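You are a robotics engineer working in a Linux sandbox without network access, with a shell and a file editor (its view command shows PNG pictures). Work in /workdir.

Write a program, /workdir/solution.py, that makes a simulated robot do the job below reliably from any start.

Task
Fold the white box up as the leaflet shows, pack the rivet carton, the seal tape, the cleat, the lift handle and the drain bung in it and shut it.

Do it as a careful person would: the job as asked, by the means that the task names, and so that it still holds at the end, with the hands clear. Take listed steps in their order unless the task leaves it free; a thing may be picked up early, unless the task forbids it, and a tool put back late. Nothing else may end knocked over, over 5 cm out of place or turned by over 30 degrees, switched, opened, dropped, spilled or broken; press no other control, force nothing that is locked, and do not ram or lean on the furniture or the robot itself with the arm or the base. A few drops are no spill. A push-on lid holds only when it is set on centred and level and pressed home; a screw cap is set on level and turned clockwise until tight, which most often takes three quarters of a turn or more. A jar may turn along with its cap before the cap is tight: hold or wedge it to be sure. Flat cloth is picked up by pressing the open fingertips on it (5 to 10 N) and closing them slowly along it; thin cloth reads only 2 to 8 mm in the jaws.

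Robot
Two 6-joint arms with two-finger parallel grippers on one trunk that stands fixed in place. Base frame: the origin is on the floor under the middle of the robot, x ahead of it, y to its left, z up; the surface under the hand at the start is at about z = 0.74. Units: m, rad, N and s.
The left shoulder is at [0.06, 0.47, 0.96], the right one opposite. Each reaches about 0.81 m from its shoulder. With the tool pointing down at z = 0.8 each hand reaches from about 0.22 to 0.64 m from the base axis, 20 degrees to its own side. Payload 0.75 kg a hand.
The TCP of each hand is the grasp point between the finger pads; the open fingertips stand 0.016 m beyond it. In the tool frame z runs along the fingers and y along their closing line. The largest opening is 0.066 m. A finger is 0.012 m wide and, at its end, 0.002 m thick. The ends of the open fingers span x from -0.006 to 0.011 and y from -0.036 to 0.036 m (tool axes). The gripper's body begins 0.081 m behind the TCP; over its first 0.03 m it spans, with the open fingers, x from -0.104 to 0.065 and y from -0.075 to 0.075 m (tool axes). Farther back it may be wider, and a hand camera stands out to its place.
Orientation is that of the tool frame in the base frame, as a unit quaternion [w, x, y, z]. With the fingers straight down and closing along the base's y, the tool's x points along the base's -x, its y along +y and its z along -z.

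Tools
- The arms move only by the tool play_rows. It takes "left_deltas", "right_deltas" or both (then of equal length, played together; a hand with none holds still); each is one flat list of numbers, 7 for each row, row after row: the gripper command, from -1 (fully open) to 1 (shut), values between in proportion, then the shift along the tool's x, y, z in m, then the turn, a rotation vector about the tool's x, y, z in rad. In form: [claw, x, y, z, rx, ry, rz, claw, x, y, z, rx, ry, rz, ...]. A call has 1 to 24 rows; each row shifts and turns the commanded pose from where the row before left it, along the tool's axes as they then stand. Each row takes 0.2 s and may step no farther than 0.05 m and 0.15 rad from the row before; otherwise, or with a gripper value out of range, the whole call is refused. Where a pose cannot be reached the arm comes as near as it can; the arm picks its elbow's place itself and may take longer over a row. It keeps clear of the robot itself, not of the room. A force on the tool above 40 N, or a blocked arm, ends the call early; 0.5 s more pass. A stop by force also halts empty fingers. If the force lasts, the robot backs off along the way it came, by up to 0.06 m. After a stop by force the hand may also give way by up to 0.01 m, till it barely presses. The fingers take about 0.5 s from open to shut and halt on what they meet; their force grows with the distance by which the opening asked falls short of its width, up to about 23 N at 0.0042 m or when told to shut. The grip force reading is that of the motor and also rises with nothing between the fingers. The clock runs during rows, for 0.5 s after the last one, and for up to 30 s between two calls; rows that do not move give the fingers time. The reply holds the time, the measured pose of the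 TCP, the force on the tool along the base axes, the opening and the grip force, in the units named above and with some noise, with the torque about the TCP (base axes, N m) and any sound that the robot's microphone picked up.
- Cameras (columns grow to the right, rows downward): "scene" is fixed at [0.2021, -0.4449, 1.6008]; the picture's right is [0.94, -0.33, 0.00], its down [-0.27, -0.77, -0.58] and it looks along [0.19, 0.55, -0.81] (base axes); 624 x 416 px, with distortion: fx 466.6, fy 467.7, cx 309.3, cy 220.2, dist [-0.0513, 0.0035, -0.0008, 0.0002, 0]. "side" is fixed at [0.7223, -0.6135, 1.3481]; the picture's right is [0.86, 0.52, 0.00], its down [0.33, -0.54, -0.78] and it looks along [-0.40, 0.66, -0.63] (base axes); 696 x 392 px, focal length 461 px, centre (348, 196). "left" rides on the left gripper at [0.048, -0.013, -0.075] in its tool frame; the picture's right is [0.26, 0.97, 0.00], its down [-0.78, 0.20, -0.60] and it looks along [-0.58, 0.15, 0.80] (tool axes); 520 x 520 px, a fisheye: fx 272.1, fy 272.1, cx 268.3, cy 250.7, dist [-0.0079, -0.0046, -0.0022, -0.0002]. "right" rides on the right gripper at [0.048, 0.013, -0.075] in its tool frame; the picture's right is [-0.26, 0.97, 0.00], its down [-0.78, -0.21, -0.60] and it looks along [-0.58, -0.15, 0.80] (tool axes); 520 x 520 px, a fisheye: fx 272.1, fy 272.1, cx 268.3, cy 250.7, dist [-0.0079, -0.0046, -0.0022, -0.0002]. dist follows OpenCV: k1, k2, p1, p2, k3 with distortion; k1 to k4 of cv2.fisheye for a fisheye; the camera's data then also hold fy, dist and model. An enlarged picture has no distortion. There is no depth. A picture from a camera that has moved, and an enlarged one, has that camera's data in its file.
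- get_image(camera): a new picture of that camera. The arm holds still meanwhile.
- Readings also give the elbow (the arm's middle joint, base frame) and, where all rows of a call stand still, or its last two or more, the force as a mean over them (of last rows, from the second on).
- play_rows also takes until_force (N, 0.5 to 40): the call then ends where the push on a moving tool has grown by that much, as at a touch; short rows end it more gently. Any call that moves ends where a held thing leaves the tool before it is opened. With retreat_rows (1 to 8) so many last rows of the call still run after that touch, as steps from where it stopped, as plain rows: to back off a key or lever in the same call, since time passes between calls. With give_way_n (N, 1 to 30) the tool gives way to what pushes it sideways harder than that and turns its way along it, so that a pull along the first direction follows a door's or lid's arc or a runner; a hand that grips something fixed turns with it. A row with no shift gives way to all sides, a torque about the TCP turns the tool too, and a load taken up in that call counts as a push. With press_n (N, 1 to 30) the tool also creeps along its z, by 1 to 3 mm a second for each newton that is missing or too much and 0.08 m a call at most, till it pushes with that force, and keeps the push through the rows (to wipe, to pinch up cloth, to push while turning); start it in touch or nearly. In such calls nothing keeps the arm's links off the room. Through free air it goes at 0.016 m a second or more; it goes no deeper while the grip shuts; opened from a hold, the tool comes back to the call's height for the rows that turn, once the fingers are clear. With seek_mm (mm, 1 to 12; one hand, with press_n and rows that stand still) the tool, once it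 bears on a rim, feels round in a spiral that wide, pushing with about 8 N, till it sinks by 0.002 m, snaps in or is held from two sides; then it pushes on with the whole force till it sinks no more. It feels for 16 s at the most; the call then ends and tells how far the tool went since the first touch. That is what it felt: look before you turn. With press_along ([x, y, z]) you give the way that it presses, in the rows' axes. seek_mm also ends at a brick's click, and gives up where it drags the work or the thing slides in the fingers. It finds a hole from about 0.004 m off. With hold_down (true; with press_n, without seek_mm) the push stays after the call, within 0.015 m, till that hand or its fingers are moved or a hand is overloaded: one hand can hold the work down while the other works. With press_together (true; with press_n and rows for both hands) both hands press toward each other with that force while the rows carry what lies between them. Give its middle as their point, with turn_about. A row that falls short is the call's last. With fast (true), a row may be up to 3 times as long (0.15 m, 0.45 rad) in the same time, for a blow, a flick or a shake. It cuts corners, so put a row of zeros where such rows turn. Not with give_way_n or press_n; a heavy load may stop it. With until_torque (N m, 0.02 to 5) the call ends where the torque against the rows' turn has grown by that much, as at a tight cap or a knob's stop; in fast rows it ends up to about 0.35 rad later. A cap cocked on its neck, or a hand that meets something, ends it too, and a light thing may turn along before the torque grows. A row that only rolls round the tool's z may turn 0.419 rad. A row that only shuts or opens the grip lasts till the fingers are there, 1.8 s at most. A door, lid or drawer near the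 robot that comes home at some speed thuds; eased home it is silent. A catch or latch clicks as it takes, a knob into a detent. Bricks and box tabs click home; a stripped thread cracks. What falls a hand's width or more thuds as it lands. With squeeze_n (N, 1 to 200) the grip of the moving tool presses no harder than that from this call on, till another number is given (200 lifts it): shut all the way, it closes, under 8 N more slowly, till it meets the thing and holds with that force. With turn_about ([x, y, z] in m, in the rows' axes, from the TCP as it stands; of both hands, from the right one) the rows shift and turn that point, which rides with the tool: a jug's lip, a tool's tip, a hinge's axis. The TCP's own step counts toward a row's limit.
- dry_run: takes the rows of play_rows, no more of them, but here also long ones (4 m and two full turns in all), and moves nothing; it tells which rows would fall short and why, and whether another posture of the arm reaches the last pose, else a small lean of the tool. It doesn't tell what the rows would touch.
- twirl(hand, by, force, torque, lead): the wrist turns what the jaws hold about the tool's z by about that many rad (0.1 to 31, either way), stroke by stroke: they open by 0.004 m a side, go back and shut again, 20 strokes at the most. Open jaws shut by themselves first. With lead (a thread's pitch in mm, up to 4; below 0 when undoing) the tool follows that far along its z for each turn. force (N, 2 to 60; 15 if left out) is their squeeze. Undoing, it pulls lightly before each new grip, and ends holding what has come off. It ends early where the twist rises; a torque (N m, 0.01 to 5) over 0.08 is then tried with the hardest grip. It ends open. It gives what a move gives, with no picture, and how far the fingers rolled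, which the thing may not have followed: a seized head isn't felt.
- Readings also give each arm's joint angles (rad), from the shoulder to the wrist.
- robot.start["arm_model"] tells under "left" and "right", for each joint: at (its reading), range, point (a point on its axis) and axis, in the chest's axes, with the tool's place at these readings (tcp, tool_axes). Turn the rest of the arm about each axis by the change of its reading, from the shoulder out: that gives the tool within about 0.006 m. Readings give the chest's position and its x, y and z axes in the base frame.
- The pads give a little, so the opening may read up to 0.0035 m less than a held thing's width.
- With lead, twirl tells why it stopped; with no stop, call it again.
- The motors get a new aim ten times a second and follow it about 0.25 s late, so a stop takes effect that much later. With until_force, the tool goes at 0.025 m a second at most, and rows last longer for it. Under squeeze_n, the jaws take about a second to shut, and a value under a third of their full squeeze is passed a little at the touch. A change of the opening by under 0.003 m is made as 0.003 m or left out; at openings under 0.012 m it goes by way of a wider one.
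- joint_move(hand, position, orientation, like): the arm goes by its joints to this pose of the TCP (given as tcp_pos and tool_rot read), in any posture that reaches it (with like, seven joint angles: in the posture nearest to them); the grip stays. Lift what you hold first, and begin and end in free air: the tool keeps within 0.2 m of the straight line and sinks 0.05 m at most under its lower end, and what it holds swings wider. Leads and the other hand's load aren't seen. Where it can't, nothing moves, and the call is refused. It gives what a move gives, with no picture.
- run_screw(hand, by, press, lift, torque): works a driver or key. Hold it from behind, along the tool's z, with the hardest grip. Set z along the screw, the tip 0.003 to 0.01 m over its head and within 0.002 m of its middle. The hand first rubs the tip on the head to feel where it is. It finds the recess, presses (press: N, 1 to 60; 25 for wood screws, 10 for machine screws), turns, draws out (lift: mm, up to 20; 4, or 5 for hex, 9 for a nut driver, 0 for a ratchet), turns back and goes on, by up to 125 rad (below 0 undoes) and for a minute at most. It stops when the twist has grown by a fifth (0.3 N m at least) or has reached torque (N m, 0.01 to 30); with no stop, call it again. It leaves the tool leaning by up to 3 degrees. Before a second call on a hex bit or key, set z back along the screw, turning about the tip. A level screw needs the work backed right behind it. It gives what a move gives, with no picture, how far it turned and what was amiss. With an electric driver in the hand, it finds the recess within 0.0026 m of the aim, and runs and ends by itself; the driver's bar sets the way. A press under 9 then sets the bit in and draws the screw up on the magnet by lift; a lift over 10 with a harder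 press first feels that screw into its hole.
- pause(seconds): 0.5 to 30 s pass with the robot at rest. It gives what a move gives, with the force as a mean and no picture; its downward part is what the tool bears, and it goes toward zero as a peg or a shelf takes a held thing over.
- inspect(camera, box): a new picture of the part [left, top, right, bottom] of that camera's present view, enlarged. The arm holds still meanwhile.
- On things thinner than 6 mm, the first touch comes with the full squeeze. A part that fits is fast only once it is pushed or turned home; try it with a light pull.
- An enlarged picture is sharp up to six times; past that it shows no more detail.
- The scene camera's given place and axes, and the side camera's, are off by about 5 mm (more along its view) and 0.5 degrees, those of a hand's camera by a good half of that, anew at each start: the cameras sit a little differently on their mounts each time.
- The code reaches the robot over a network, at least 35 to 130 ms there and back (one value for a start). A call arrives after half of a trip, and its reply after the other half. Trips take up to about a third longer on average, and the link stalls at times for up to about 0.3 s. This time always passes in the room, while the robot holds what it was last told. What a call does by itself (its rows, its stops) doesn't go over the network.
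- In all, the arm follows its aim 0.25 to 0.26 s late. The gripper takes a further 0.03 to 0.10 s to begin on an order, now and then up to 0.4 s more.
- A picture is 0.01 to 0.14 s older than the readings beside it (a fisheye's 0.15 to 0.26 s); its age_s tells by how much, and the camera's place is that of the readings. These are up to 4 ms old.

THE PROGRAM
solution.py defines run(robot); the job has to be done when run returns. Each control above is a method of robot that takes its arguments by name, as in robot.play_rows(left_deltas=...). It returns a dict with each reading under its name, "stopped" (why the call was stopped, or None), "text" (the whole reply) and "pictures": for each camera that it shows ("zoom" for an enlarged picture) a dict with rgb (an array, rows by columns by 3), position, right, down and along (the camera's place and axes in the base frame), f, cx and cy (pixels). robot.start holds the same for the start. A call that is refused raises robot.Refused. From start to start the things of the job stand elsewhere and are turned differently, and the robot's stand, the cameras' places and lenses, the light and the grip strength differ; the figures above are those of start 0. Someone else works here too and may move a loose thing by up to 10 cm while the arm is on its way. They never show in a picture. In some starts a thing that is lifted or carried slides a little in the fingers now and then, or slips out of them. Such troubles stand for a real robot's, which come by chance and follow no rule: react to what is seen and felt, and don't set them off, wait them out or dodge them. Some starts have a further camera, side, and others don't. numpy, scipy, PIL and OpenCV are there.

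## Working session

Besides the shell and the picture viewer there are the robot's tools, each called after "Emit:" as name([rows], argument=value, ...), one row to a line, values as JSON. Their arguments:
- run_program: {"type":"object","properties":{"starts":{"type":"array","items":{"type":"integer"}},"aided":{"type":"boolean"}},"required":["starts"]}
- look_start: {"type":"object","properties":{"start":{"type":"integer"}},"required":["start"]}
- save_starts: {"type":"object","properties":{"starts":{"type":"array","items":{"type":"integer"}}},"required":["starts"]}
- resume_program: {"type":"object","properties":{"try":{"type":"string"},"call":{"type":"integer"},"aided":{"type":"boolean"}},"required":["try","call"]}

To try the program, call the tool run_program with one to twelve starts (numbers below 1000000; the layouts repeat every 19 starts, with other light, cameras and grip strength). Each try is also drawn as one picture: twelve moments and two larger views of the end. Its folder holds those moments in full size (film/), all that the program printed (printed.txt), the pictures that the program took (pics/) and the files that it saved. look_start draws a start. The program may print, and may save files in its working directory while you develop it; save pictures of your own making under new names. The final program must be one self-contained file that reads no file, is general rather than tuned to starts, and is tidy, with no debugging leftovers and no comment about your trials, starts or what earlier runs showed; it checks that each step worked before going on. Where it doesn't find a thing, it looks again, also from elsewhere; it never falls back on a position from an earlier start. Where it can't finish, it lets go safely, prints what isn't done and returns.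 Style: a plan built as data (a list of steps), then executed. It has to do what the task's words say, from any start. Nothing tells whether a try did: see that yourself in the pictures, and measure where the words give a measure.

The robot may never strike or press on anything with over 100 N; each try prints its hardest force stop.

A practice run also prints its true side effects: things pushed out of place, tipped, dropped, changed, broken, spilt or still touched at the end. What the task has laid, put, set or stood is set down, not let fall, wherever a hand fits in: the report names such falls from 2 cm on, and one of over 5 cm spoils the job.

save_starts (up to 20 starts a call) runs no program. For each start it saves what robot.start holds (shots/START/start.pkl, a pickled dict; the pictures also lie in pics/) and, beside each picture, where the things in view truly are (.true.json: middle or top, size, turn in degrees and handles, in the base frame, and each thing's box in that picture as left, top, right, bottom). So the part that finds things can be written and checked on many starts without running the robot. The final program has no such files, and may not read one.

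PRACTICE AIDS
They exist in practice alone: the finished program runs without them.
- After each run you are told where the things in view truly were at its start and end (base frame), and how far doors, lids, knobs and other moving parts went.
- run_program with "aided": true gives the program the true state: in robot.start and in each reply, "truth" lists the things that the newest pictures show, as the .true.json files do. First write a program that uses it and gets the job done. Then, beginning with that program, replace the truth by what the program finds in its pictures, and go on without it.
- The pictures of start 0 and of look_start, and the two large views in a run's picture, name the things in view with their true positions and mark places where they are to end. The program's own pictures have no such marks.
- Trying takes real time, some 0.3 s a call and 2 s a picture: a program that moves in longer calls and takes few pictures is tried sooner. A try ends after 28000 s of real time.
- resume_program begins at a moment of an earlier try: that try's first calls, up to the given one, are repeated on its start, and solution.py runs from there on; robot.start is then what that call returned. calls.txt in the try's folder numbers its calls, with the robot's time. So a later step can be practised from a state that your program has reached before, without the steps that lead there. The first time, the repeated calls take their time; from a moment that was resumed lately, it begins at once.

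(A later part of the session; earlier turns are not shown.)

View /workdir/pics/a.png

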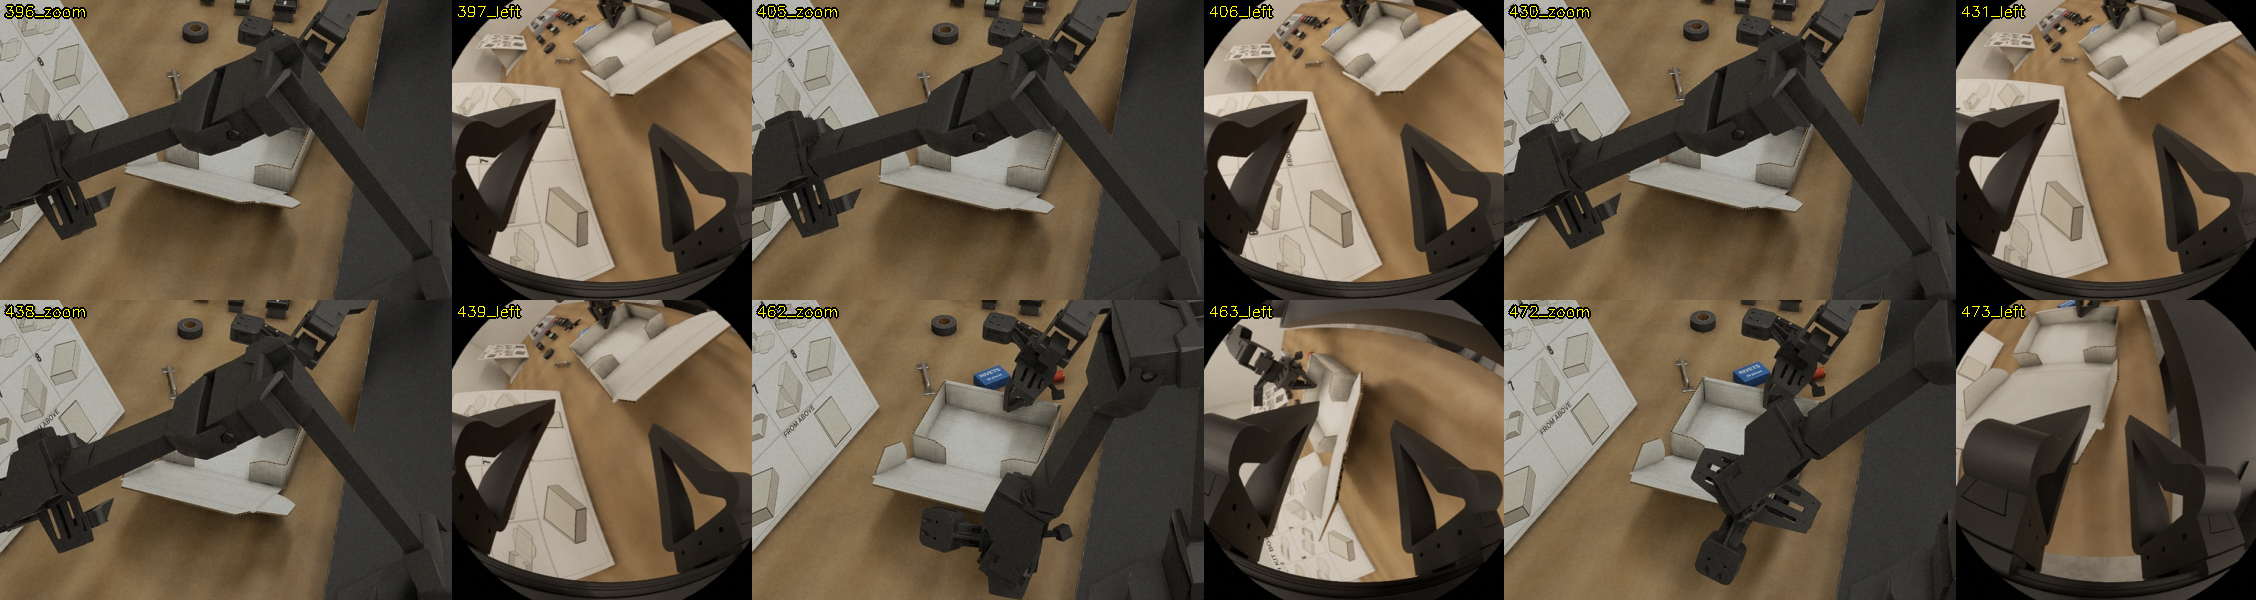

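Emit:
save_starts(starts=[419])

```text
shots/419: start.pkl, pics/000_scene.true.json, pics/000_right.true.json, pics/000_left.true.json, pics/000_side.true.json
```

```bash
cd /workdir; python3 - <<'E'
import glob
L=[l.split() for l in open('runs/157_start419/calls.txt')]
P=sorted(glob.glob('runs/157_start419/pics/*.png'))[4:]; k=0; t0=0; out=[]
for l in L:
    t=float(l[1])
    if l[3] in ('inspect','get_image'): n=int(P[k].split('/')[-1][:3]); k+=1; s=f'[{n}]'
    else: s=f'{t-t0:.1f}'
    t0=t
    if k and 395<n<492: out.append(s)
print(*out)
E
cat > /tmp/w1.py <<'E'
exec(open('/tmp/ur.py').read())
rig,view=unaided('157_start419')
b=tray(0.33,0.17,0,back=38,far_wing=90); V=[view(n) for n in (416,417,418,419)]; locate(b,V,.13,{'back':(-4,100),'far wing':(-4,100)}); print(b.t[:2,3],np.degrees(b.yaw),b['back'],b['far wing'])
pick=np.flatnonzero(EDGE_PANEL==INDEX['far wing']); A=np.arange(60,111,3); print('        ',A)
for ns in ((396,397,398),(405,406,407),(416,417,418,419),(438,439,440),(450,451,452,453)):
    V=[view(n) for n in ns]; c=b.copy({'far wing':93}); locate(c,V,.012,{'back':(20,65),'far wing':(20,98)}); print(ns,round(c['back']),round(c['far wing']))
    for v in V: print(f'{v.name:8}',np.array([v.evidence(c.copy({'far wing':a}),pick) for a in A]).round().astype(int))
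E
python3 /tmp/w1.py
```

```text
[396] [397] [398] 2.4 5.6 1.6 1.9 2.6 [405] [406] [407] 2.6 2.2 3.0 4.1 2.8 [413] 3.3 [415] [416] [417] [418] [419] 7.1 0.7 [422] [423] [424] 1.5 1.4 0.7 4.8 [430] [431] [432] 2.4 4.3 2.7 2.0 2.6 [438] [439] [440] 2.5 2.2 3.6 4.2 2.7 [447] 3.4 [449] [450] [451] [452] [453] 6.9 [455] [456] [457] 1.5 1.4 0.7 4.0 [462] [463] [464] 1.7 0.7 1.4 5.4 2.3 2.8 2.2 [472] [473] [474] 5.9 [477] [478] [479] 2.5 4.7 2.8 1.9 2.6 [485] [486] [487] 2.9 [489] [490] [491] 1.5 1.5 5.4 3.2 2.3 2.0
[0.31 0.18] -0.7869126218325897 15
[0.37 0.08] -4.325792070873995 35.765142731388636 74.21275759716883
         [ 60  63  66  69  72  75  78  81  84  87  90  93  96  99 102 105 108]
(396, 397, 398) 40 71
scene    [2 2 2 2 2 1 1 1 1 1 1 1 1 1 0 0 0]
left     [-1  5  9 16 18  9  0 -1 -1  2  3  4  3  2  2  2  2]
side     [3 3 3 2 2 2 2 2 1 1 1 1 1 0 0 0 0]
(405, 406, 407) 36 70
scene    [ 8  9 11 11 11  9  7  5  4  2  1 -1 -2 -3 -4 -4 -3]
left     [-5  4  2  6  6  3  2  3  3  1  1  1  1  0  0 -1 -1]
side     [ 6  8 10 11 12 10  8  6  4  3  1 -1 -2 -2 -2 -1 -1]
(416, 417, 418, 419) 36 74
scene    [  4  12  19  27  30  32  28  23  17  11   4  -1  -7 -10 -13 -12 -10]
right    [-7  3 14 21 26 22 14  4 -3 -4 -5 -5 -4 -3  4 10 13]
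left     [19 22 28 34 38 34 24 16  8  5  2 -1 -2 -3 -4 -5 -5]
side     [-1  7 16 23 29 30 29 23 17 12  5 -1 -7 -9 -9 -7 -6]
(438, 439, 440) 34 93
scene    [0 0 0 0 0 0 0 0 0 0 1 1 0 0 0 0 0]
left     [-40 -39 -38 -36 -34 -31 -25 -15  -2   3   7   6   2   1   2   3   2]
side     [1 0 0 0 0 0 0 0 0 0 2 2 2 2 2 1 1]
(450, 451, 452, 453) 33 94
scene    [-38 -36 -34 -32 -28 -23 -16  -5   7  18  27  31  27  20  11   4   2]
right    [-24 -24 -24 -23 -22 -18 -15  -9  -1  13  24  28  22   9  -5  -3   1]
left     [-28 -30 -35 -35 -34 -32 -29 -23 -13   6  32  46  29  10   2  -3  -4]
side     [-38 -35 -33 -30 -25 -20 -11  -2   8  18  27  30  26  19  10   6   2]
```

```bash
cd /workdir; grep -n "def look_down" -B1 -A8 dev/*.py | grep -v old | head -14; python3 - <<'E'
exec(open('dev/ed.py').read())
ed('moves','''def resting(goal, force):''','''def viewpoint(place, tilt, heading, side):
    """The open hand at a place over the table, with its lean and the side of its camera."""
    return Goal(place + TABLE * UP, aim(lean(tilt, heading), x=level(side)), OPEN)


def overlook(box, turn=0):
    """From where each hand sees the whole box."""
    x, y = np.clip(box.t[:2, 3], (0.3, 0.05), (0.42, 0.3))
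    return {"left": ((x, y + 0.1, 0.25), 15, -60, 150 + turn), "right": ((x, y - 0.22, 0.2), 30, 70, 250 + turn)}


def resting(goal, force):''')
ed('job','''        for place, tilt, heading, side in stations:
            goal = Goal(np.add([*origin, TABLE], place), aim(lean(tilt, heading), x=level(side)), OPEN)
''','''        for place, *slant in stations:
            goal = viewpoint(np.add([*origin, 0], place), *slant)
''','''        for heading in (0, 50, -50):
            x, y = np.clip(self.box.t[:2, 3], (0.3, 0.05), (0.42, 0.3))
            self.tour("left", [((x, y + 0.1, 0.25), 15, -60, 150 + heading)])
            self.tour("right", [((x, y - 0.22, 0.2), 30, 70, 250 + heading)])
''','''        for turn in (0, 50, -50):
            for h, station in overlook(self.box, turn).items():
                self.tour(h, [station])
''','''            self.let_go("left", OPEN, 0.105)
''','''            self.let_go("left", OPEN, 0.105)
            self.go("left", viewpoint(*overlook(self.box)["left"]))
''')
E
grep -H "snap.*\(fold the far wing\|fold the near wing\)" runs/14[12]_*/out.txt runs/100_start292/out.txt| cut -c1-90; python3 dev/mont.py 4 400 runs/157_start419/pics/{418,452}*.png runs/154_start409/pics/426*.png
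```

```text
dev/moves.py-253-
dev/moves.py:254:def look_down(hand, p, tilt):
dev/moves.py-255-    """A place to look down on the table at p from."""
dev/moves.py-256-    z = lean(tilt, bearing(hand, p))
dev/moves.py-257-    return Goal([*p[:2], TABLE] - 0.15 * z, aim(z, x=level(bearing(hand, p) + 180)), OPEN)
dev/moves.py-258-
dev/moves.py-259-
dev/moves.py-260-def bearing(hand, p):
dev/moves.py-261-    """The heading (degrees) from a shoulder to a point."""
dev/moves.py-262-    return np.degrees(np.arctan2(*(p[:2] - shoulder(hand)[:2])[::-1]))
runs/141_start391/out.txt:== snap 441 fold the far wing t=730.0
runs/141_start391/out.txt:== snap 487 fold the near wing t=805.3
runs/141_start408/out.txt:== snap 443 fold the far wing t=758.6
runs/141_start408/out.txt:== snap 469 fold the near wing t=799.2
runs/142_start387/out.txt:== snap 330 fold the far wing t=572.4
runs/142_start387/out.txt:== snap 378 fold the near wing t=651.7
runs/142_start388/out.txt:== snap 325 fold the far wing t=567.4
runs/142_start388/out.txt:== snap 351 fold the near wing t=607.5
runs/142_start390/out.txt:== snap 342 fold the far wing t=614.5
runs/142_start390/out.txt:== snap 389 fold the near wing t=695.9
runs/142_start391/out.txt:== snap 338 fold the far wing t=588.4
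runs/142_start391/out.txt:== snap 385 fold the near wing t=666.2
runs/100_start292/out.txt:== snap 316 fold the far wing t=567.8
runs/100_start292/out.txt:== snap 343 fold the near wing t=610.3
```

View /workdir/pics/a.png

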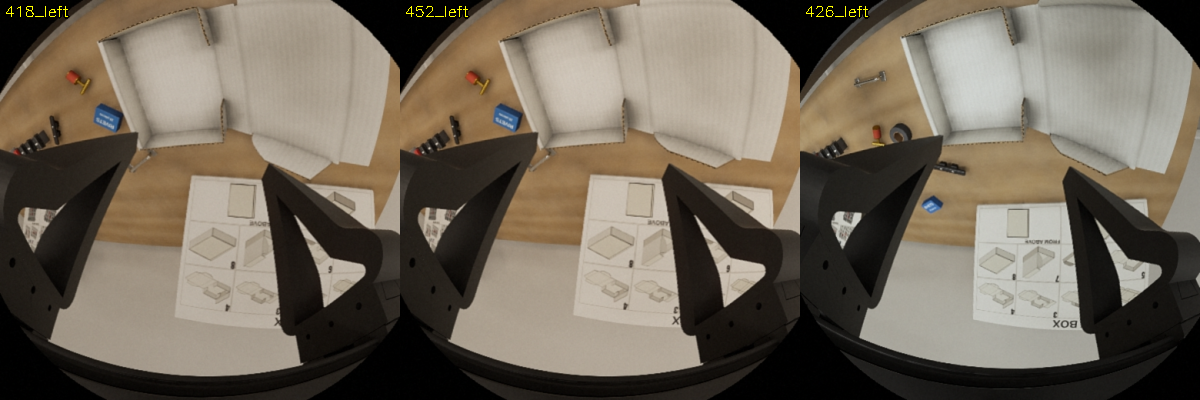

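```bash
cd /workdir; cp /tmp/dev_156/job.py /tmp/dev_156/moves.py dev/; python3 - <<'E'
exec(open('dev/ed.py').read())
ed('moves','''def side_grip(box, s, tilt=0):''','''def over_lid(box):
    """From where a hand sees both wings of the open lid against the table."""
    return at(box, (0, 150, 230), -UP, 90, 66)


def side_grip(box, s, tilt=0):''')
ed('job','''            self.let_go("left", OPEN, 0.105)
''','''            self.let_go("left", OPEN, 0.105)
            self.go("left", over_lid(self.box))
''')
open('dev/x2.py','w').write(open('dev/all.py').read().replace('UNTIL, TRIES = 99, 5','UNTIL, TRIES = 16, 5'))
E
python3 dev/mk.py x2 142_start387 330
```

```text
(no output)
```

Emit:
resume_program(try="142_start387", call=330, aided=true)

```text
start 387: the program ran to its end; ended at 706 s after 76 calls; force stops 0; side effects: none; picture: runs/159_start387/film.png
truly, at the start (base frame, m): white box middle [0.354, 0.163, 0.741], turned 20.0 degrees; rivet carton middle [0.525, -0.121, 0.75], turned 4.0 degrees; white box inside top [0.353, 0.165, 0.743], turned 20.0 degrees; seal tape middle [0.54, -0.244, 0.749], turned -53.0 degrees; cleat middle [0.602, -0.03, 0.749], turned 145.0 degrees; lift handle middle [0.435, -0.082, 0.75], turned -31.0 degrees; drain bung middle [0.323, -0.115, 0.75], turned 19.0 degrees; white box right side middle [0.472, 0.206, 0.741], turned to 0.0 degrees (shut 90.0, open 0.0); white box back wall middle [0.32, 0.259, 0.741], turned to -0.0 degrees (shut 90.0, open 0.0); white box front wall middle [0.388, 0.068, 0.741], turned to -0.0 degrees (shut 90.0, open 0.0); lamp rocker middle [0.37, -0.33, 0.759], turned -87.0 degrees; white box right back ear middle [0.438, 0.301, 0.741], turned to 0.0 degrees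 (shut 90.0, open 0.0); white box wall top middle [0.397, 0.042, 0.741], turned to -0.0 degrees (shut 90.0, open 0.0); white box right front ear middle [0.507, 0.109, 0.741], turned to -0.0 degrees (shut 90.0, open 0.0); white box left side middle [0.235, 0.121, 0.741], turned to 0.0 degrees (shut 90.0, open 0.0); white box inner wall middle [0.406, 0.016, 0.741], turned to -0.0 degrees (shut 90.0, open 0.0)
truly, at the end (base frame, m): white box middle [0.379, 0.109, 0.741], turned 0.0 degrees; rivet carton middle [0.525, -0.121, 0.75], turned 4.0 degrees; white box inside top [0.379, 0.111, 0.743], turned 0.0 degrees; seal tape middle [0.54, -0.244, 0.749], turned -53.0 degrees; cleat middle [0.602, -0.03, 0.749], turned 145.0 degrees; lift handle middle [0.435, -0.082, 0.75], turned -31.0 degrees; drain bung middle [0.323, -0.115, 0.75], turned 19.0 degrees; white box wall top middle [0.38, 0.036, 0.791], turned to 88.4 degrees (shut 90.0, open 0.0); white box left front ear middle [0.307, 0.036, 0.766], turned to 89.6 degrees (shut 90.0, open 0.0); white box lid flap middle [0.379, 0.328, 0.884], turned to 64.9 degrees (shut 90.0, open 0.0); white box inner wall middle [0.38, 0.04, 0.767], turned to 90.8 degrees (shut 90.0, open 0.0); white box front wall middle [0.38, 0.033, 0.766], turned to 89.4 degrees (shut 90.0, open 0.0); white box left side middle [0.278, 0.109, 0.766], turned to 89.6 degrees (shut 90.0, open 0.0); white box right front ear middle [0.452, 0.036, 0.766], turned to 89.6 degrees (shut 90.0, open 0.0); white box lid middle [0.379, 0.279, 0.818], turned to 2.1 degrees (shut 90.0, open 0.0); white box left lid wing middle [0.284, 0.269, 0.835], turned to 94.9 degrees (shut 90.0, open 0.0)
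truly, parts that move: white box right side turns from 90 (shut) to 0 (open) degrees: 0 at the start, 0 to 149.6 on the way, 89.9 at the end; white box back wall turns from 90 (shut) to 0 (open) degrees: -0 at the start, -1 to 35.9 on the way, 35.5 at the end; white box front wall turns from 90 (shut) to 0 (open) degrees: -0 at the start, -2.5 to 90.7 on the way, 89.4 at the end; white box right back ear turns from 90 (shut) to 0 (open) degrees: 0 at the start, -32.1 to 154.2 on the way, 86 at the end; white box wall top turns from 90 (shut) to 0 (open) degrees: -0 at the start, -0.1 to 97.3 on the way, 88.4 at the end; white box right front ear turns from 90 (shut) to 0 (open) degrees: -0 at the start, -31.7 to 152.6 on the way, 89.6 at the end; white box left side turns from 90 (shut) to 0 (open) degrees: 0 at the start, 0 to 147 on the way, 89.6 at the end; white box inner wall turns from 90 (shut) to 0 (open) degrees: -0 at the start, -0 to 111.2 on the way, 90.8 at the end
```

```bash
cd /workdir; R=$(ls -d runs/* | tail -1); echo $R; cut -c1-150 $R/out.txt; cat > /tmp/w2.py <<'E'
exec(open('/tmp/ur.py').read())
import sys
ims=[]
for run in sys.argv[1:]:
  j,log=load(run)
  for n,e in log.items():
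    name=[k for k,v in (e.get('watch',(0,0))[1] or {}).items() if 'wing' in k and v[0]==20]
    if not name: continue
    name=name[0]; b,V,loose,es=watch_at(run,n); tb,seen=true_box(es,b); a=b.angles.copy(); b.lock(); b.angles=a
    locate(b,V,.012,loose); pick=np.flatnonzero(EDGE_PANEL==INDEX[name]); A=np.arange(60,106,5); print(run,n,name,round(tb[name]),round(b[name]),A)
    for v in V: print(f'   {v.name:8}',np.array([v.evidence(b.copy({name:a}),pick) for a in A]).round().astype(int)); ims.append(v.rgb[:,:,::-1].copy())
sheet(ims,300,6)
E
python3 /tmp/w2.py $(basename $R)
```

```text
runs/159_start387
    seen 334 373/614 back~40 off[-1 -5]-0 far=90 ffe=90 front=90 fw=74 inner=90 near=90 nfe=90 top=91
337 far wing | l [ 59.2 189.   98.8] e[ 0.2  1.2 -1.3] F[ 0.9 -0.1  1.5] g14.4
    pic 338 off[ 0 -5]-0 fw=164
    seen 345 527/826 back~36 fw~92 off[-1 -5]0 nbe=86
== snap 345 crease the far wing t=598.1
    place -17 > 6 [380. 107.   0.] ['6 left joints@1']
    seen 356 532/803 off[ 0 -4]-0 back=36
    seen 361 411/586 off[ 0 -7]-0
    seen 368 497/816 back~35 off[ 0 -6]-0
    seen 378 523/846 back~37 nw~72 off[-1 -4]0 nw=74
== snap 378 fold the near wing t=655.7
    seen 382 516/817 back~37 off[-1 -4]-0
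  !! call 384 ['stopped in row 18 (left hand): the held thing left the tool; the commanded pose is now the measured one'] stopped in row 18 (left hand
385 near wing | l [-59.8 193.4  94.5] e[ 1.1  2.1 -1.3] F[-1.6 -1.5 -2.9] g12.8
    pic 386 off[-2 -2]-0 nw=166
    seen 392 560/882 back~35 nw~94 off[ 0 -5]-0
== snap 392 crease the near wing t=681.5
    seen 396 460/758 back~34 off[ 0 -5]-0
    seen 405 471/664 back~39 flap~65 off[-1 -5]-0 flap=65
== snap 406 fold the flap t=706.2
== snap 406 end t=706.2
159_start387 345 far wing 93 92 [ 60  65  70  75  80  85  90  95 100 105]
   scene    [-9 -8 -6 -4 -3 12 36 33  9  1]
   left     [-1  0  0  0  3 10 46 41  6  0]
   side     [-25 -17  10  -3  -6  -3  16  15  -5  -8]
159_start387 392 near wing 93 94 [ 60  65  70  75  80  85  90  95 100 105]
   scene    [ 6  7  6  2  0  3  7 28  7  1]
   left     [-3 -4 -7 -5 -3  3 29 48  7  0]
   side     [-32 -35 -39 -40 -38 -18  30  49  11  14]
```

View /workdir/pics/a.png

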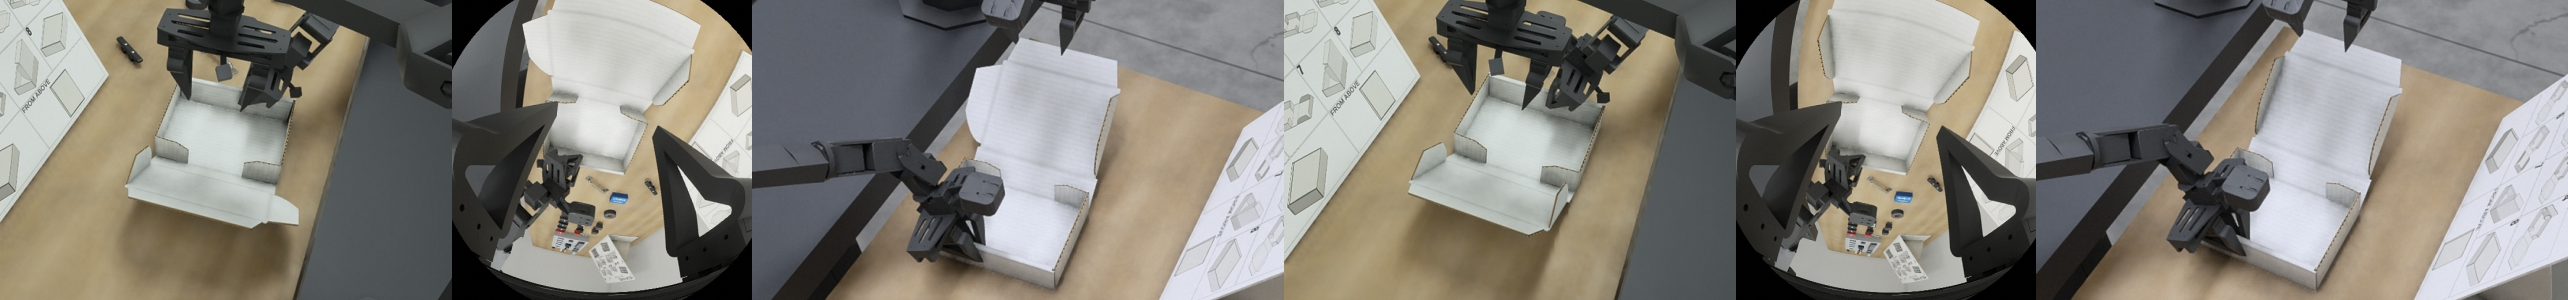

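```bash
cd /workdir && python3 dev/final.py && cp solution.py /tmp/solution_160.py && rm -rf /tmp/dev_160 && cp -r dev /tmp/dev_160 && diff /tmp/solution_156.py solution.py; wc solution.py
```

```text
undefined set()
unused []
2287 lines; longest 133
1376a1377,1381
> def over_lid(box):
>     """From where a hand sees both wings of the open lid against the table."""
>     return at(box, (0, 150, 230), -UP, 90, 66)
> 
> 
2017a2023
>             self.go("left", over_lid(self.box))
  2286  14669 114239 solution.py
```

Emit:
run_program(starts=[420,422,423,424,425,426])

```text
start 420: the program ran to its end; ended at 981 s after 521 calls; force stops 0; side effects: none; picture: runs/160_start420/film.png
truly, at the start (base frame, m): white box middle [0.385, 0.121, 0.741], turned -11.0 degrees; rivet carton middle [0.479, -0.116, 0.75], turned 160.0 degrees; white box inside top [0.386, 0.123, 0.743], turned -11.0 degrees; seal tape middle [0.472, -0.257, 0.749], turned -120.0 degrees; cleat middle [0.575, -0.063, 0.749], turned 158.0 degrees; lift handle middle [0.625, -0.219, 0.75], turned -1.0 degrees; drain bung middle [0.357, -0.17, 0.75], turned 26.0 degrees; white box front wall middle [0.366, 0.022, 0.741], turned to -0.0 degrees (shut 90.0, open 0.0); white box wall top middle [0.361, -0.006, 0.741], turned to -0.0 degrees (shut 90.0, open 0.0); white box left side middle [0.261, 0.145, 0.741], turned to 0.0 degrees (shut 90.0, open 0.0); white box left front ear middle [0.242, 0.044, 0.741], turned to -0.0 degrees (shut 90.0, open 0.0); white box inner wall middle [0.356, -0.033, 0.741], turned to -0.0 degrees (shut 90.0, open 0.0); white box back wall middle [0.404, 0.221, 0.741], turned to -0.0 degrees (shut 90.0, open 0.0); white box right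 side middle [0.509, 0.098, 0.741], turned to 0.0 degrees (shut 90.0, open 0.0); white box right front ear middle [0.49, -0.003, 0.741], turned to -0.0 degrees (shut 90.0, open 0.0); white box left back ear middle [0.28, 0.244, 0.741], turned to 0.0 degrees (shut 90.0, open 0.0)
truly, at the end (base frame, m): white box middle [0.357, 0.075, 0.741], turned -12.0 degrees; rivet carton middle [0.386, 0.067, 0.753], turned -101.0 degrees; white box inside top [0.358, 0.076, 0.743], turned -12.0 degrees; cleat middle [0.294, 0.082, 0.752], turned -102.0 degrees; drain bung middle [0.342, 0.108, 0.753], turned 78.0 degrees; lamp rocker middle [0.37, -0.386, 0.759], turned -94.0 degrees; lamp rocker middle [0.37, -0.442, 0.759], turned -88.0 degrees; lamp rocker middle [0.37, -0.33, 0.759], turned -87.0 degrees; horn rocker middle [0.37, -0.498, 0.759], turned -92.0 degrees; power outlet barrel middle [0.455, -0.42, 0.76], turned -90.0 degrees; voltmeter middle [0.455, -0.345, 0.754], turned -86.0 degrees; main switch grip middle [0.455, -0.488, 0.756], turned -96.0 degrees; cube relay middle [0.53, -0.421, 0.758], turned -93.0 degrees; cube relay middle [0.53, -0.355, 0.758], turned -85.0 degrees; white box left back ear middle [0.3, 0.162, 0.766], turned to 89.4 degrees (shut 90.0, open 0.0); white box back wall middle [0.374, 0.15, 0.766], turned to 87.5 degrees (shut 90.0, open 0.0)
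truly, parts that move: white box front wall turns from 90 (shut) to 0 (open) degrees: -0 at the start, -2 to 90.8 on the way, 89.4 at the end; white box wall top turns from 90 (shut) to 0 (open) degrees: -0 at the start, -0.1 to 97.4 on the way, 90.4 at the end; white box left side turns from 90 (shut) to 0 (open) degrees: 0 at the start, 0 to 147.3 on the way, 89.3 at the end; white box left front ear turns from 90 (shut) to 0 (open) degrees: -0 at the start, -25.2 to 153.5 on the way, 89.6 at the end; white box inner wall turns from 90 (shut) to 0 (open) degrees: -0 at the start, -0 to 109.8 on the way, 88.7 at the end; white box back wall turns from 90 (shut) to 0 (open) degrees: -0 at the start, -1 to 90.5 on the way, 87.5 at the end; white box right side turns from 90 (shut) to 0 (open) degrees: 0 at the start, 0 to 147.1 on the way, 89.7 at the end; white box right front ear turns from 90 (shut) to 0 (open) degrees: -0 at the start, -24.9 to 153.6 on the way, 89.6 at the end
Done: find the blank and the things
Done: fold the far side up
Done: fold the near side up
Done: fold the near back ear in
Done: fold the far back ear in
Done: fold the far front ear in
Done: fold the near front ear in
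Done: raise the front wall
Done: roll the inner wall over
Done: press the tabs home
Done: lift the lid off the table
Done: fold the far wing
Done: crease the far wing
Done: fold the near wing
Done: crease the near wing
Done: fold the flap
Done: bring the tray near the things
Done: pack the rivet carton
Done: pack the seal tape
Done: pack the cleat
Done: pack the lift handle
Done: pack the drain bung
Done: shut the lid
Done: take the hands away

start 422: the program ran to its end; ended at 1073 s after 591 calls; force stops 0; side effects: none; picture: runs/160_start422/film.png
truly, at the start (base frame, m): white box middle [0.484, 0.214, 0.741], turned 4.0 degrees; rivet carton middle [0.32, -0.048, 0.75], turned 129.0 degrees; white box inside top [0.484, 0.215, 0.743], turned 4.0 degrees; seal tape middle [0.55, -0.033, 0.749], turned 18.0 degrees; cleat middle [0.442, -0.042, 0.749], turned 28.0 degrees; lift handle middle [0.537, -0.129, 0.75], turned 99.0 degrees; drain bung middle [0.435, -0.125, 0.75], turned -22.0 degrees; white box left side middle [0.358, 0.205, 0.741], turned to 0.0 degrees (shut 90.0, open 0.0); lamp rocker middle [0.37, -0.23, 0.759], turned -87.0 degrees; white box left front ear middle [0.365, 0.103, 0.741], turned to -0.0 degrees (shut 90.0, open 0.0); white box left back ear middle [0.352, 0.306, 0.741], turned to 0.0 degrees (shut 90.0, open 0.0); white box front wall middle [0.491, 0.112, 0.741], turned to -0.0 degrees (shut 90.0, open 0.0); lamp rocker middle [0.37, -0.286, 0.759], turned -94.0 degrees; white box wall top middle [0.493, 0.085, 0.741], turned to -0.0 degrees (shut 90.0, open 0.0); voltmeter middle [0.455, -0.245, 0.754], turned -86.0 degrees; white box back wall middle [0.478, 0.315, 0.741], turned to -0.0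 degrees (shut 90.0, open 0.0)
truly, at the end (base frame, m): white box middle [0.348, 0.16, 0.741], turned 4.0 degrees; rivet carton middle [0.378, 0.162, 0.753], turned 95.0 degrees; white box inside top [0.347, 0.162, 0.743], turned 4.0 degrees; seal tape middle [0.327, 0.125, 0.752], turned 76.0 degrees; cleat middle [0.284, 0.154, 0.752], turned 96.0 degrees; lift handle middle [0.415, 0.166, 0.753], turned -86.0 degrees; drain bung middle [0.325, 0.187, 0.753], turned 94.0 degrees; horn rocker middle [0.37, -0.398, 0.759], turned -92.0 degrees; lamp rocker middle [0.37, -0.342, 0.759], turned -88.0 degrees; lamp rocker middle [0.37, -0.286, 0.759], turned -94.0 degrees; main switch grip middle [0.455, -0.388, 0.756], turned -96.0 degrees; lamp rocker middle [0.37, -0.23, 0.759], turned -87.0 degrees; power outlet barrel middle [0.455, -0.32, 0.76], turned -90.0 degrees; white box left back ear middle [0.268, 0.228, 0.766], turned to 89.4 degrees (shut 90.0, open 0.0); white box back wall middle [0.342, 0.237, 0.766], turned to 87.5 degrees (shut 90.0, open 0.0); voltmeter middle [0.455, -0.245, 0.754], turned -86.0 degrees
truly, parts that move: white box left side turns from 90 (shut) to 0 (open) degrees: 0 at the start, 0 to 149.7 on the way, 89.8 at the end; white box left front ear turns from 90 (shut) to 0 (open) degrees: -0 at the start, -32.1 to 152.4 on the way, 89.6 at the end; white box left back ear turns from 90 (shut) to 0 (open) degrees: 0 at the start, -32.6 to 154.3 on the way, 89.4 at the end; white box front wall turns from 90 (shut) to 0 (open) degrees: -0 at the start, -3.3 to 90.8 on the way, 89.4 at the end; white box wall top turns from 90 (shut) to 0 (open) degrees: -0 at the start, -0.1 to 97.3 on the way, 86.9 at the end; white box back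 wall turns from 90 (shut) to 0 (open) degrees: -0 at the start, -1 to 90.5 on the way, 87.5 at the end; white box left lid wing turns from 90 (shut) to 0 (open) degrees: 0 at the start, 0 to 163.8 on the way, 92.9 at the end; white box lid turns from 90 (shut) to 0 (open) degrees: 0 at the start, -8.3 to 93.2 on the way, 93.2 at the end
Done: find the blank and the things
Done: fold the far side up
Done: fold the near side up
Done: fold the near back ear in
Done: fold the far back ear in
Done: fold the far front ear in
Done: fold the near front ear in
Done: raise the front wall
Done: roll the inner wall over
Done: press the tabs home
Done: lift the lid off the table
Done: fold the far wing
Done: crease the far wing
Done: fold the near wing
Done: crease the near wing
Done: fold the flap
Done: bring the tray near the things
Done: pack the rivet carton
Done: pack the seal tape
Done: pack the cleat
Done: pack the lift handle
Done: pack the drain bung
Done: shut the lid
Done: take the hands away

start 423: the program ran to its end; ended at 970 s after 538 calls; force stops 0; side effects: none; picture: runs/160_start423/film.png
truly, at the start (base frame, m): white box middle [0.388, 0.142, 0.741], turned -21.0 degrees; rivet carton middle [0.361, -0.146, 0.75], turned 108.0 degrees; white box inside top [0.389, 0.144, 0.743], turned -21.0 degrees; seal tape middle [0.649, -0.194, 0.749], turned -98.0 degrees; cleat middle [0.51, -0.297, 0.749], turned 33.0 degrees; lift handle middle [0.499, -0.057, 0.75], turned 178.0 degrees; drain bung middle [0.538, -0.183, 0.75], turned 31.0 degrees; white box front wall middle [0.352, 0.048, 0.741], turned to -0.0 degrees (shut 90.0, open 0.0); white box wall top middle [0.342, 0.022, 0.741], turned to -0.0 degrees (shut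 90.0, open 0.0); white box inner wall middle [0.333, -0.004, 0.741], turned to -0.0 degrees (shut 90.0, open 0.0); white box left front ear middle [0.234, 0.091, 0.741], turned to -0.0 degrees (shut 90.0, open 0.0); white box left side middle [0.27, 0.187, 0.741], turned to 0.0 degrees (shut 90.0, open 0.0); white box right front ear middle [0.47, 0.002, 0.741], turned to -0.0 degrees (shut 90.0, open 0.0); white box right side middle [0.506, 0.098, 0.741], turned to 0.0 degrees (shut 90.0, open 0.0); white box back wall middle [0.424, 0.237, 0.741], turned to -0.0 degrees (shut 90.0, open 0.0); white box left back ear middle [0.305, 0.281, 0.741], turned to 0.0 degrees (shut 90.0, open 0.0)
truly, at the end (base frame, m): white box middle [0.366, 0.067, 0.741], turned -12.0 degrees; rivet carton middle [0.394, 0.06, 0.753], turned 78.0 degrees; white box inside top [0.366, 0.069, 0.743], turned -12.0 degrees; seal tape middle [0.335, 0.043, 0.752], turned -27.0 degrees; cleat middle [0.303, 0.079, 0.752], turned 78.0 degrees; lift handle middle [0.434, 0.05, 0.753], turned -103.0 degrees; drain bung middle [0.352, 0.104, 0.753], turned 78.0 degrees; lamp rocker middle [0.42, -0.38, 0.759], turned -87.0 degrees; lamp rocker middle [0.42, -0.436, 0.759], turned -94.0 degrees; lamp rocker middle [0.42, -0.492, 0.759], turned -88.0 degrees; horn rocker middle [0.42, -0.548, 0.759], turned -92.0 degrees; voltmeter middle [0.505, -0.395, 0.754], turned -86.0 degrees; power outlet barrel middle [0.505, -0.47, 0.76], turned -90.0 degrees; main switch grip middle [0.505, -0.538, 0.756], turned -96.0 degrees; white box left back ear middle [0.309, 0.155, 0.766], turned to 89.4 degrees (shut 90.0, open 0.0); cube relay middle [0.58, -0.405, 0.758], turned -85.0 degrees
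truly, parts that move: white box front wall turns from 90 (shut) to 0 (open) degrees: -0 at the start, -2.2 to 90.6 on the way, 89.4 at the end; white box wall top turns from 90 (shut) to 0 (open) degrees: -0 at the start, -0.1 to 97.3 on the way, 88.5 at the end; white box inner wall turns from 90 (shut) to 0 (open) degrees: -0 at the start, -0 to 110.8 on the way, 90.7 at the end; white box left front ear turns from 90 (shut) to 0 (open) degrees: -0 at the start, -31 to 154.5 on the way, 89.6 at the end; white box left side turns from 90 (shut) to 0 (open) degrees: 0 at the start, 0 to 149.4 on the way, 89.8 at the end; white box right front ear turns from 90 (shut) to 0 (open) degrees: -0 at the start, -21.4 to 154.4 on the way, 89.6 at the end; white box right side turns from 90 (shut) to 0 (open) degrees: 0 at the start, 0 to 145.8 on the way, 89.3 at the end; white box back wall turns from 90 (shut) to 0 (open) degrees: -0 at the start, -1 to 90.5 on the way, 87.6 at the end
Done: find the blank and the things
Done: fold the far side up
Done: fold the near side up
Done: fold the near back ear in
Done: fold the far back ear in
Done: fold the far front ear in
Done: fold the near front ear in
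Done: raise the front wall
Done: roll the inner wall over
Done: press the tabs home
Done: lift the lid off the table
Done: fold the far wing
Done: crease the far wing
Done: fold the near wing
Done: crease the near wing
Done: fold the flap
Done: bring the tray near the things
Done: pack the rivet carton
Done: pack the seal tape
Done: pack the cleat
Done: pack the lift handle
Done: pack the drain bung
Done: shut the lid
Done: take the hands away

start 424: the program ran to its end; ended at 904 s after 520 calls; force stops 0; side effects: none; picture: runs/160_start424/film.png
truly, at the start (base frame, m): white box middle [0.401, 0.099, 0.741], turned 8.0 degrees; rivet carton middle [0.508, -0.193, 0.75], turned 93.0 degrees; white box inside top [0.401, 0.1, 0.743], turned 8.0 degrees; seal tape middle [0.632, -0.188, 0.749], turned -16.0 degrees; cleat middle [0.434, -0.168, 0.749], turned -54.0 degrees; lift handle middle [0.326, -0.335, 0.75], turned -167.0 degrees; drain bung middle [0.341, -0.163, 0.75], turned -19.0 degrees; lamp rocker middle [0.37, -0.43, 0.759], turned -87.0 degrees; voltmeter middle [0.455, -0.445, 0.754], turned -86.0 degrees; lamp rocker middle [0.37, -0.486, 0.759], turned -94.0 degrees; white box left front ear middle [0.29, -0.02, 0.741], turned to -0.0 degrees (shut 90.0, open 0.0); white box left side middle [0.276, 0.082, 0.741], turned to 0.0 degrees (shut 90.0, open 0.0); cube relay middle [0.53, -0.455, 0.758], turned -85.0 degrees; power outlet barrel middle [0.455, -0.52, 0.76], turned -90.0 degrees; lamp rocker middle [0.37, -0.542, 0.759], turned -88.0 degrees; white box front wall middle [0.414, -0.002, 0.741], turned to -0.0 degrees (shut 90.0, open 0.0)
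truly, at the end (base frame, m): white box middle [0.349, 0.083, 0.741], turned -10.0 degrees; rivet carton middle [0.376, 0.077, 0.753], turned 80.0 degrees; white box inside top [0.349, 0.084, 0.743], turned -10.0 degrees; seal tape middle [0.317, 0.062, 0.752], turned 68.0 degrees; cleat middle [0.284, 0.093, 0.752], turned -100.0 degrees; lift handle middle [0.414, 0.079, 0.753], turned 81.0 degrees; drain bung middle [0.332, 0.119, 0.753], turned 81.0 degrees; lamp rocker middle [0.37, -0.43, 0.759], turned -87.0 degrees; lamp rocker middle [0.37, -0.486, 0.759], turned -94.0 degrees; lamp rocker middle [0.37, -0.542, 0.759], turned -88.0 degrees; voltmeter middle [0.455, -0.445, 0.754], turned -86.0 degrees; power outlet barrel middle [0.455, -0.52, 0.76], turned -90.0 degrees; horn rocker middle [0.37, -0.598, 0.759], turned -92.0 degrees; cube relay middle [0.53, -0.455, 0.758], turned -85.0 degrees; main switch grip middle [0.455, -0.588, 0.756], turned -96.0 degrees; white box left back ear middle [0.288, 0.167, 0.766], turned to 89.4 degrees (shut 90.0, open 0.0)
truly, parts that move: white box left front ear turns from 90 (shut) to 0 (open) degrees: -0 at the start, -29.5 to 154.1 on the way, 89.6 at the end; white box left side turns from 90 (shut) to 0 (open) degrees: 0 at the start, 0 to 149 on the way, 89 at the end; white box front wall turns from 90 (shut) to 0 (open) degrees: -0 at the start, -2.1 to 90.6 on the way, 89.4 at the end; white box lid flap turns from 90 (shut) to 0 (open) degrees: 0 at the start, -11.4 to 117.2 on the way, 85.5 at the end; white box left lid wing turns from 90 (shut) to 0 (open) degrees: 0 at the start, 0 to 163.8 on the way, 92.3 at the end; white box lid turns from 90 (shut) to 0 (open) degrees: 0 at the start, -6.5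 to 94.3 on the way, 94.3 at the end; white box back wall turns from 90 (shut) to 0 (open) degrees: -0 at the start, -1 to 90.5 on the way, 87.5 at the end; white box right back ear turns from 90 (shut) to 0 (open) degrees: 0 at the start, -33.4 to 154.5 on the way, 90.1 at the end
Done: find the blank and the things
Done: fold the far side up
Done: fold the near side up
Done: fold the near back ear in
Done: fold the far back ear in
Done: fold the far front ear in
Done: fold the near front ear in
Done: raise the front wall
Done: roll the inner wall over
Done: press the tabs home
Done: lift the lid off the table
Done: fold the far wing
Done: crease the far wing
Done: fold the near wing
Done: crease the near wing
Done: fold the flap
Done: bring the tray near the things
Done: pack the rivet carton
Done: pack the seal tape
Done: pack the cleat
Done: pack the lift handle
Done: pack the drain bung
Done: shut the lid
Done: take the hands away

start 425: the program ran to its end; ended at 949 s after 539 calls; force stops 0; side effects: none; picture: runs/160_start425/film.png
truly, at the start (base frame, m): white box middle [0.354, 0.163, 0.741], turned 20.0 degrees; rivet carton middle [0.525, -0.121, 0.75], turned 4.0 degrees; white box inside top [0.353, 0.165, 0.743], turned 20.0 degrees; seal tape middle [0.54, -0.244, 0.749], turned -53.0 degrees; cleat middle [0.602, -0.03, 0.749], turned 145.0 degrees; lift handle middle [0.435, -0.082, 0.75], turned -31.0 degrees; drain bung middle [0.323, -0.115, 0.75], turned 19.0 degrees; lamp rocker middle [0.37, -0.33, 0.759], turned -87.0 degrees; voltmeter middle [0.455, -0.345, 0.754], turned -86.0 degrees; lamp rocker middle [0.37, -0.386, 0.759], turned -94.0 degrees; cube relay middle [0.53, -0.355, 0.758], turned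 -85.0 degrees; power outlet barrel middle [0.455, -0.42, 0.76], turned -90.0 degrees; white box left side middle [0.235, 0.121, 0.741], turned to 0.0 degrees (shut 90.0, open 0.0); lamp rocker middle [0.37, -0.442, 0.759], turned -88.0 degrees; white box left front ear middle [0.269, 0.025, 0.741], turned to -0.0 degrees (shut 90.0, open 0.0); cube relay middle [0.53, -0.421, 0.758], turned -93.0 degrees
truly, at the end (base frame, m): white box middle [0.34, 0.074, 0.741], turned -8.0 degrees; rivet carton middle [0.367, 0.064, 0.753], turned 82.0 degrees; white box inside top [0.34, 0.075, 0.743], turned -8.0 degrees; seal tape middle [0.321, 0.053, 0.752], turned 164.0 degrees; cleat middle [0.275, 0.079, 0.752], turned -97.0 degrees; lift handle middle [0.404, 0.066, 0.753], turned -97.0 degrees; drain bung middle [0.321, 0.109, 0.753], turned 83.0 degrees; lamp rocker middle [0.37, -0.386, 0.759], turned -94.0 degrees; lamp rocker middle [0.37, -0.442, 0.759], turned -88.0 degrees; lamp rocker middle [0.37, -0.33, 0.759], turned -87.0 degrees; horn rocker middle [0.37, -0.498, 0.759], turned -92.0 degrees; power outlet barrel middle [0.455, -0.42, 0.76], turned -90.0 degrees; voltmeter middle [0.455, -0.345, 0.754], turned -86.0 degrees; main switch grip middle [0.455, -0.488, 0.756], turned -96.0 degrees; cube relay middle [0.53, -0.421, 0.758], turned -93.0 degrees; cube relay middle [0.53, -0.355, 0.758], turned -85.0 degrees
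truly, parts that move: white box left side turns from 90 (shut) to 0 (open) degrees: 0 at the start, 0 to 149.4 on the way, 89.1 at the end; white box left front ear turns from 90 (shut) to 0 (open) degrees: -0 at the start, -31.1 to 154 on the way, 89.6 at the end; white box lid flap turns from 90 (shut) to 0 (open) degrees: 0 at the start, -11.3 to 118.7 on the way, 85 at the end; white box lid turns from 90 (shut) to 0 (open) degrees: -0 at the start, -7.8 to 94.7 on the way, 94.7 at the end; white box right lid wing turns from 90 (shut) to 0 (open) degrees: 0 at the start, 0 to 164 on the way, 93 at the end; white box back wall turns from 90 (shut) to 0 (open) degrees: -0 at the start, -1 to 90.5 on the way, 87.6 at the end; white box right back ear turns from 90 (shut) to 0 (open) degrees: 0 at the start, -30.8 to 154.7 on the way, 90.1 at the end; white box right side turns from 90 (shut) to 0 (open) degrees: 0 at the start, 0 to 149.2 on the way, 89.8 at the end
Done: find the blank and the things
Done: fold the far side up
Done: fold the near side up
Done: fold the near back ear in
Done: fold the far back ear in
Done: fold the far front ear in
Done: fold the near front ear in
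Done: raise the front wall
Done: roll the inner wall over
Done: press the tabs home
Done: lift the lid off the table
Done: fold the far wing
Done: crease the far wing
Done: fold the near wing
Done: crease the near wing
Done: fold the flap
Done: bring the tray near the things
Done: pack the rivet carton
Done: pack the seal tape
Done: pack the cleat
Done: pack the lift handle
Done: pack the drain bung
Done: shut the lid
Done: take the hands away

start 426: the program ran to its end; ended at 953 s after 528 calls; force stops 0; side effects: none; picture: runs/160_start426/film.png
truly, at the start (base frame, m): white box middle [0.414, 0.066, 0.741], turned -7.0 degrees; rivet carton middle [0.511, -0.313, 0.75], turned 100.0 degrees; white box inside top [0.415, 0.068, 0.743], turned -7.0 degrees; seal tape middle [0.511, -0.202, 0.749], turned 89.0 degrees; cleat middle [0.635, -0.118, 0.749], turned 175.0 degrees; lift handle middle [0.582, -0.198, 0.75], turned 102.0 degrees; drain bung middle [0.419, -0.19, 0.75], turned 17.0 degrees; voltmeter middle [0.455, -0.395, 0.754], turned -86.0 degrees; cube relay middle [0.53, -0.405, 0.758], turned -85.0 degrees; lamp rocker middle [0.37, -0.38, 0.759], turned -87.0 degrees; power outlet barrel middle [0.455, -0.47, 0.76], turned -90.0 degrees; cube relay middle [0.53, -0.471, 0.758], turned -93.0 degrees; lamp rocker middle [0.37, -0.436, 0.759], turned -94.0 degrees; white box left side middle [0.289, 0.081, 0.741], turned to 0.0 degrees (shut 90.0, open 0.0); lamp rocker middle [0.37, -0.492, 0.759], turned -88.0 degrees; white box front wall middle [0.402, -0.035, 0.741], turned to -0.0 degrees (shut 90.0, open 0.0)
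truly, at the end (base frame, m): white box middle [0.357, 0.076, 0.741], turned -9.0 degrees; white box inside top [0.357, 0.078, 0.743], turned -9.0 degrees; cleat middle [0.293, 0.084, 0.752], turned -100.0 degrees; lamp rocker middle [0.37, -0.38, 0.759], turned -87.0 degrees; lamp rocker middle [0.37, -0.436, 0.759], turned -94.0 degrees; lamp rocker middle [0.37, -0.492, 0.759], turned -88.0 degrees; horn rocker middle [0.37, -0.548, 0.759], turned -92.0 degrees; voltmeter middle [0.455, -0.395, 0.754], turned -86.0 degrees; power outlet barrel middle [0.455, -0.47, 0.76], turned -90.0 degrees; main switch grip middle [0.455, -0.538, 0.756], turned -96.0 degrees; cube relay middle [0.53, -0.405, 0.758], turned -85.0 degrees; cube relay middle [0.53, -0.471, 0.758], turned -93.0 degrees; white box left back ear middle [0.296, 0.16, 0.766], turned to 89.4 degrees (shut 90.0, open 0.0); white box back wall middle [0.37, 0.152, 0.766], turned to 87.6 degrees (shut 90.0, open 0.0); white box left lid wing middle [0.263, 0.096, 0.769], turned to 93.2 degrees (shut 90.0, open 0.0); white box left side middle [0.257, 0.092, 0.766], turned to 89.7 degrees (shut 90.0, open 0.0)
truly, parts that move: white box left side turns from 90 (shut) to 0 (open) degrees: 0 at the start, 0 to 147.3 on the way, 89.7 at the end; white box front wall turns from 90 (shut) to 0 (open) degrees: -0 at the start, -3 to 90.5 on the way, 89.4 at the end; white box left lid wing turns from 90 (shut) to 0 (open) degrees: 0 at the start, 0 to 163.5 on the way, 93.2 at the end; white box lid flap turns from 90 (shut) to 0 (open) degrees: 0 at the start, -12 to 117.7 on the way, 85.3 at the end; white box back wall turns from 90 (shut) to 0 (open) degrees: -0 at the start, -1.5 to 90.5 on the way,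 87.6 at the end; white box left back ear turns from 90 (shut) to 0 (open) degrees: 0 at the start, -25.5 to 155.1 on the way, 89.4 at the end; white box lid turns from 90 (shut) to 0 (open) degrees: 0 at the start, -7.6 to 94.4 on the way, 94.4 at the end; white box right back ear turns from 90 (shut) to 0 (open) degrees: 0 at the start, -25.8 to 153.9 on the way, 90.1 at the end
Done: find the blank and the things
Done: fold the far side up
Done: fold the near side up
Done: fold the near back ear in
Done: fold the far back ear in
Done: fold the far front ear in
Done: fold the near front ear in
Done: raise the front wall
Done: roll the inner wall over
Done: press the tabs home
Done: lift the lid off the table
Done: fold the far wing
Done: crease the far wing
Done: fold the near wing
Done: crease the near wing
Done: fold the flap
Done: bring the tray near the things
Done: pack the rivet carton
Done: pack the seal tape
Done: pack the cleat
Done: pack the lift handle
Done: pack the drain bung
Done: shut the lid
Done: take the hands away
```

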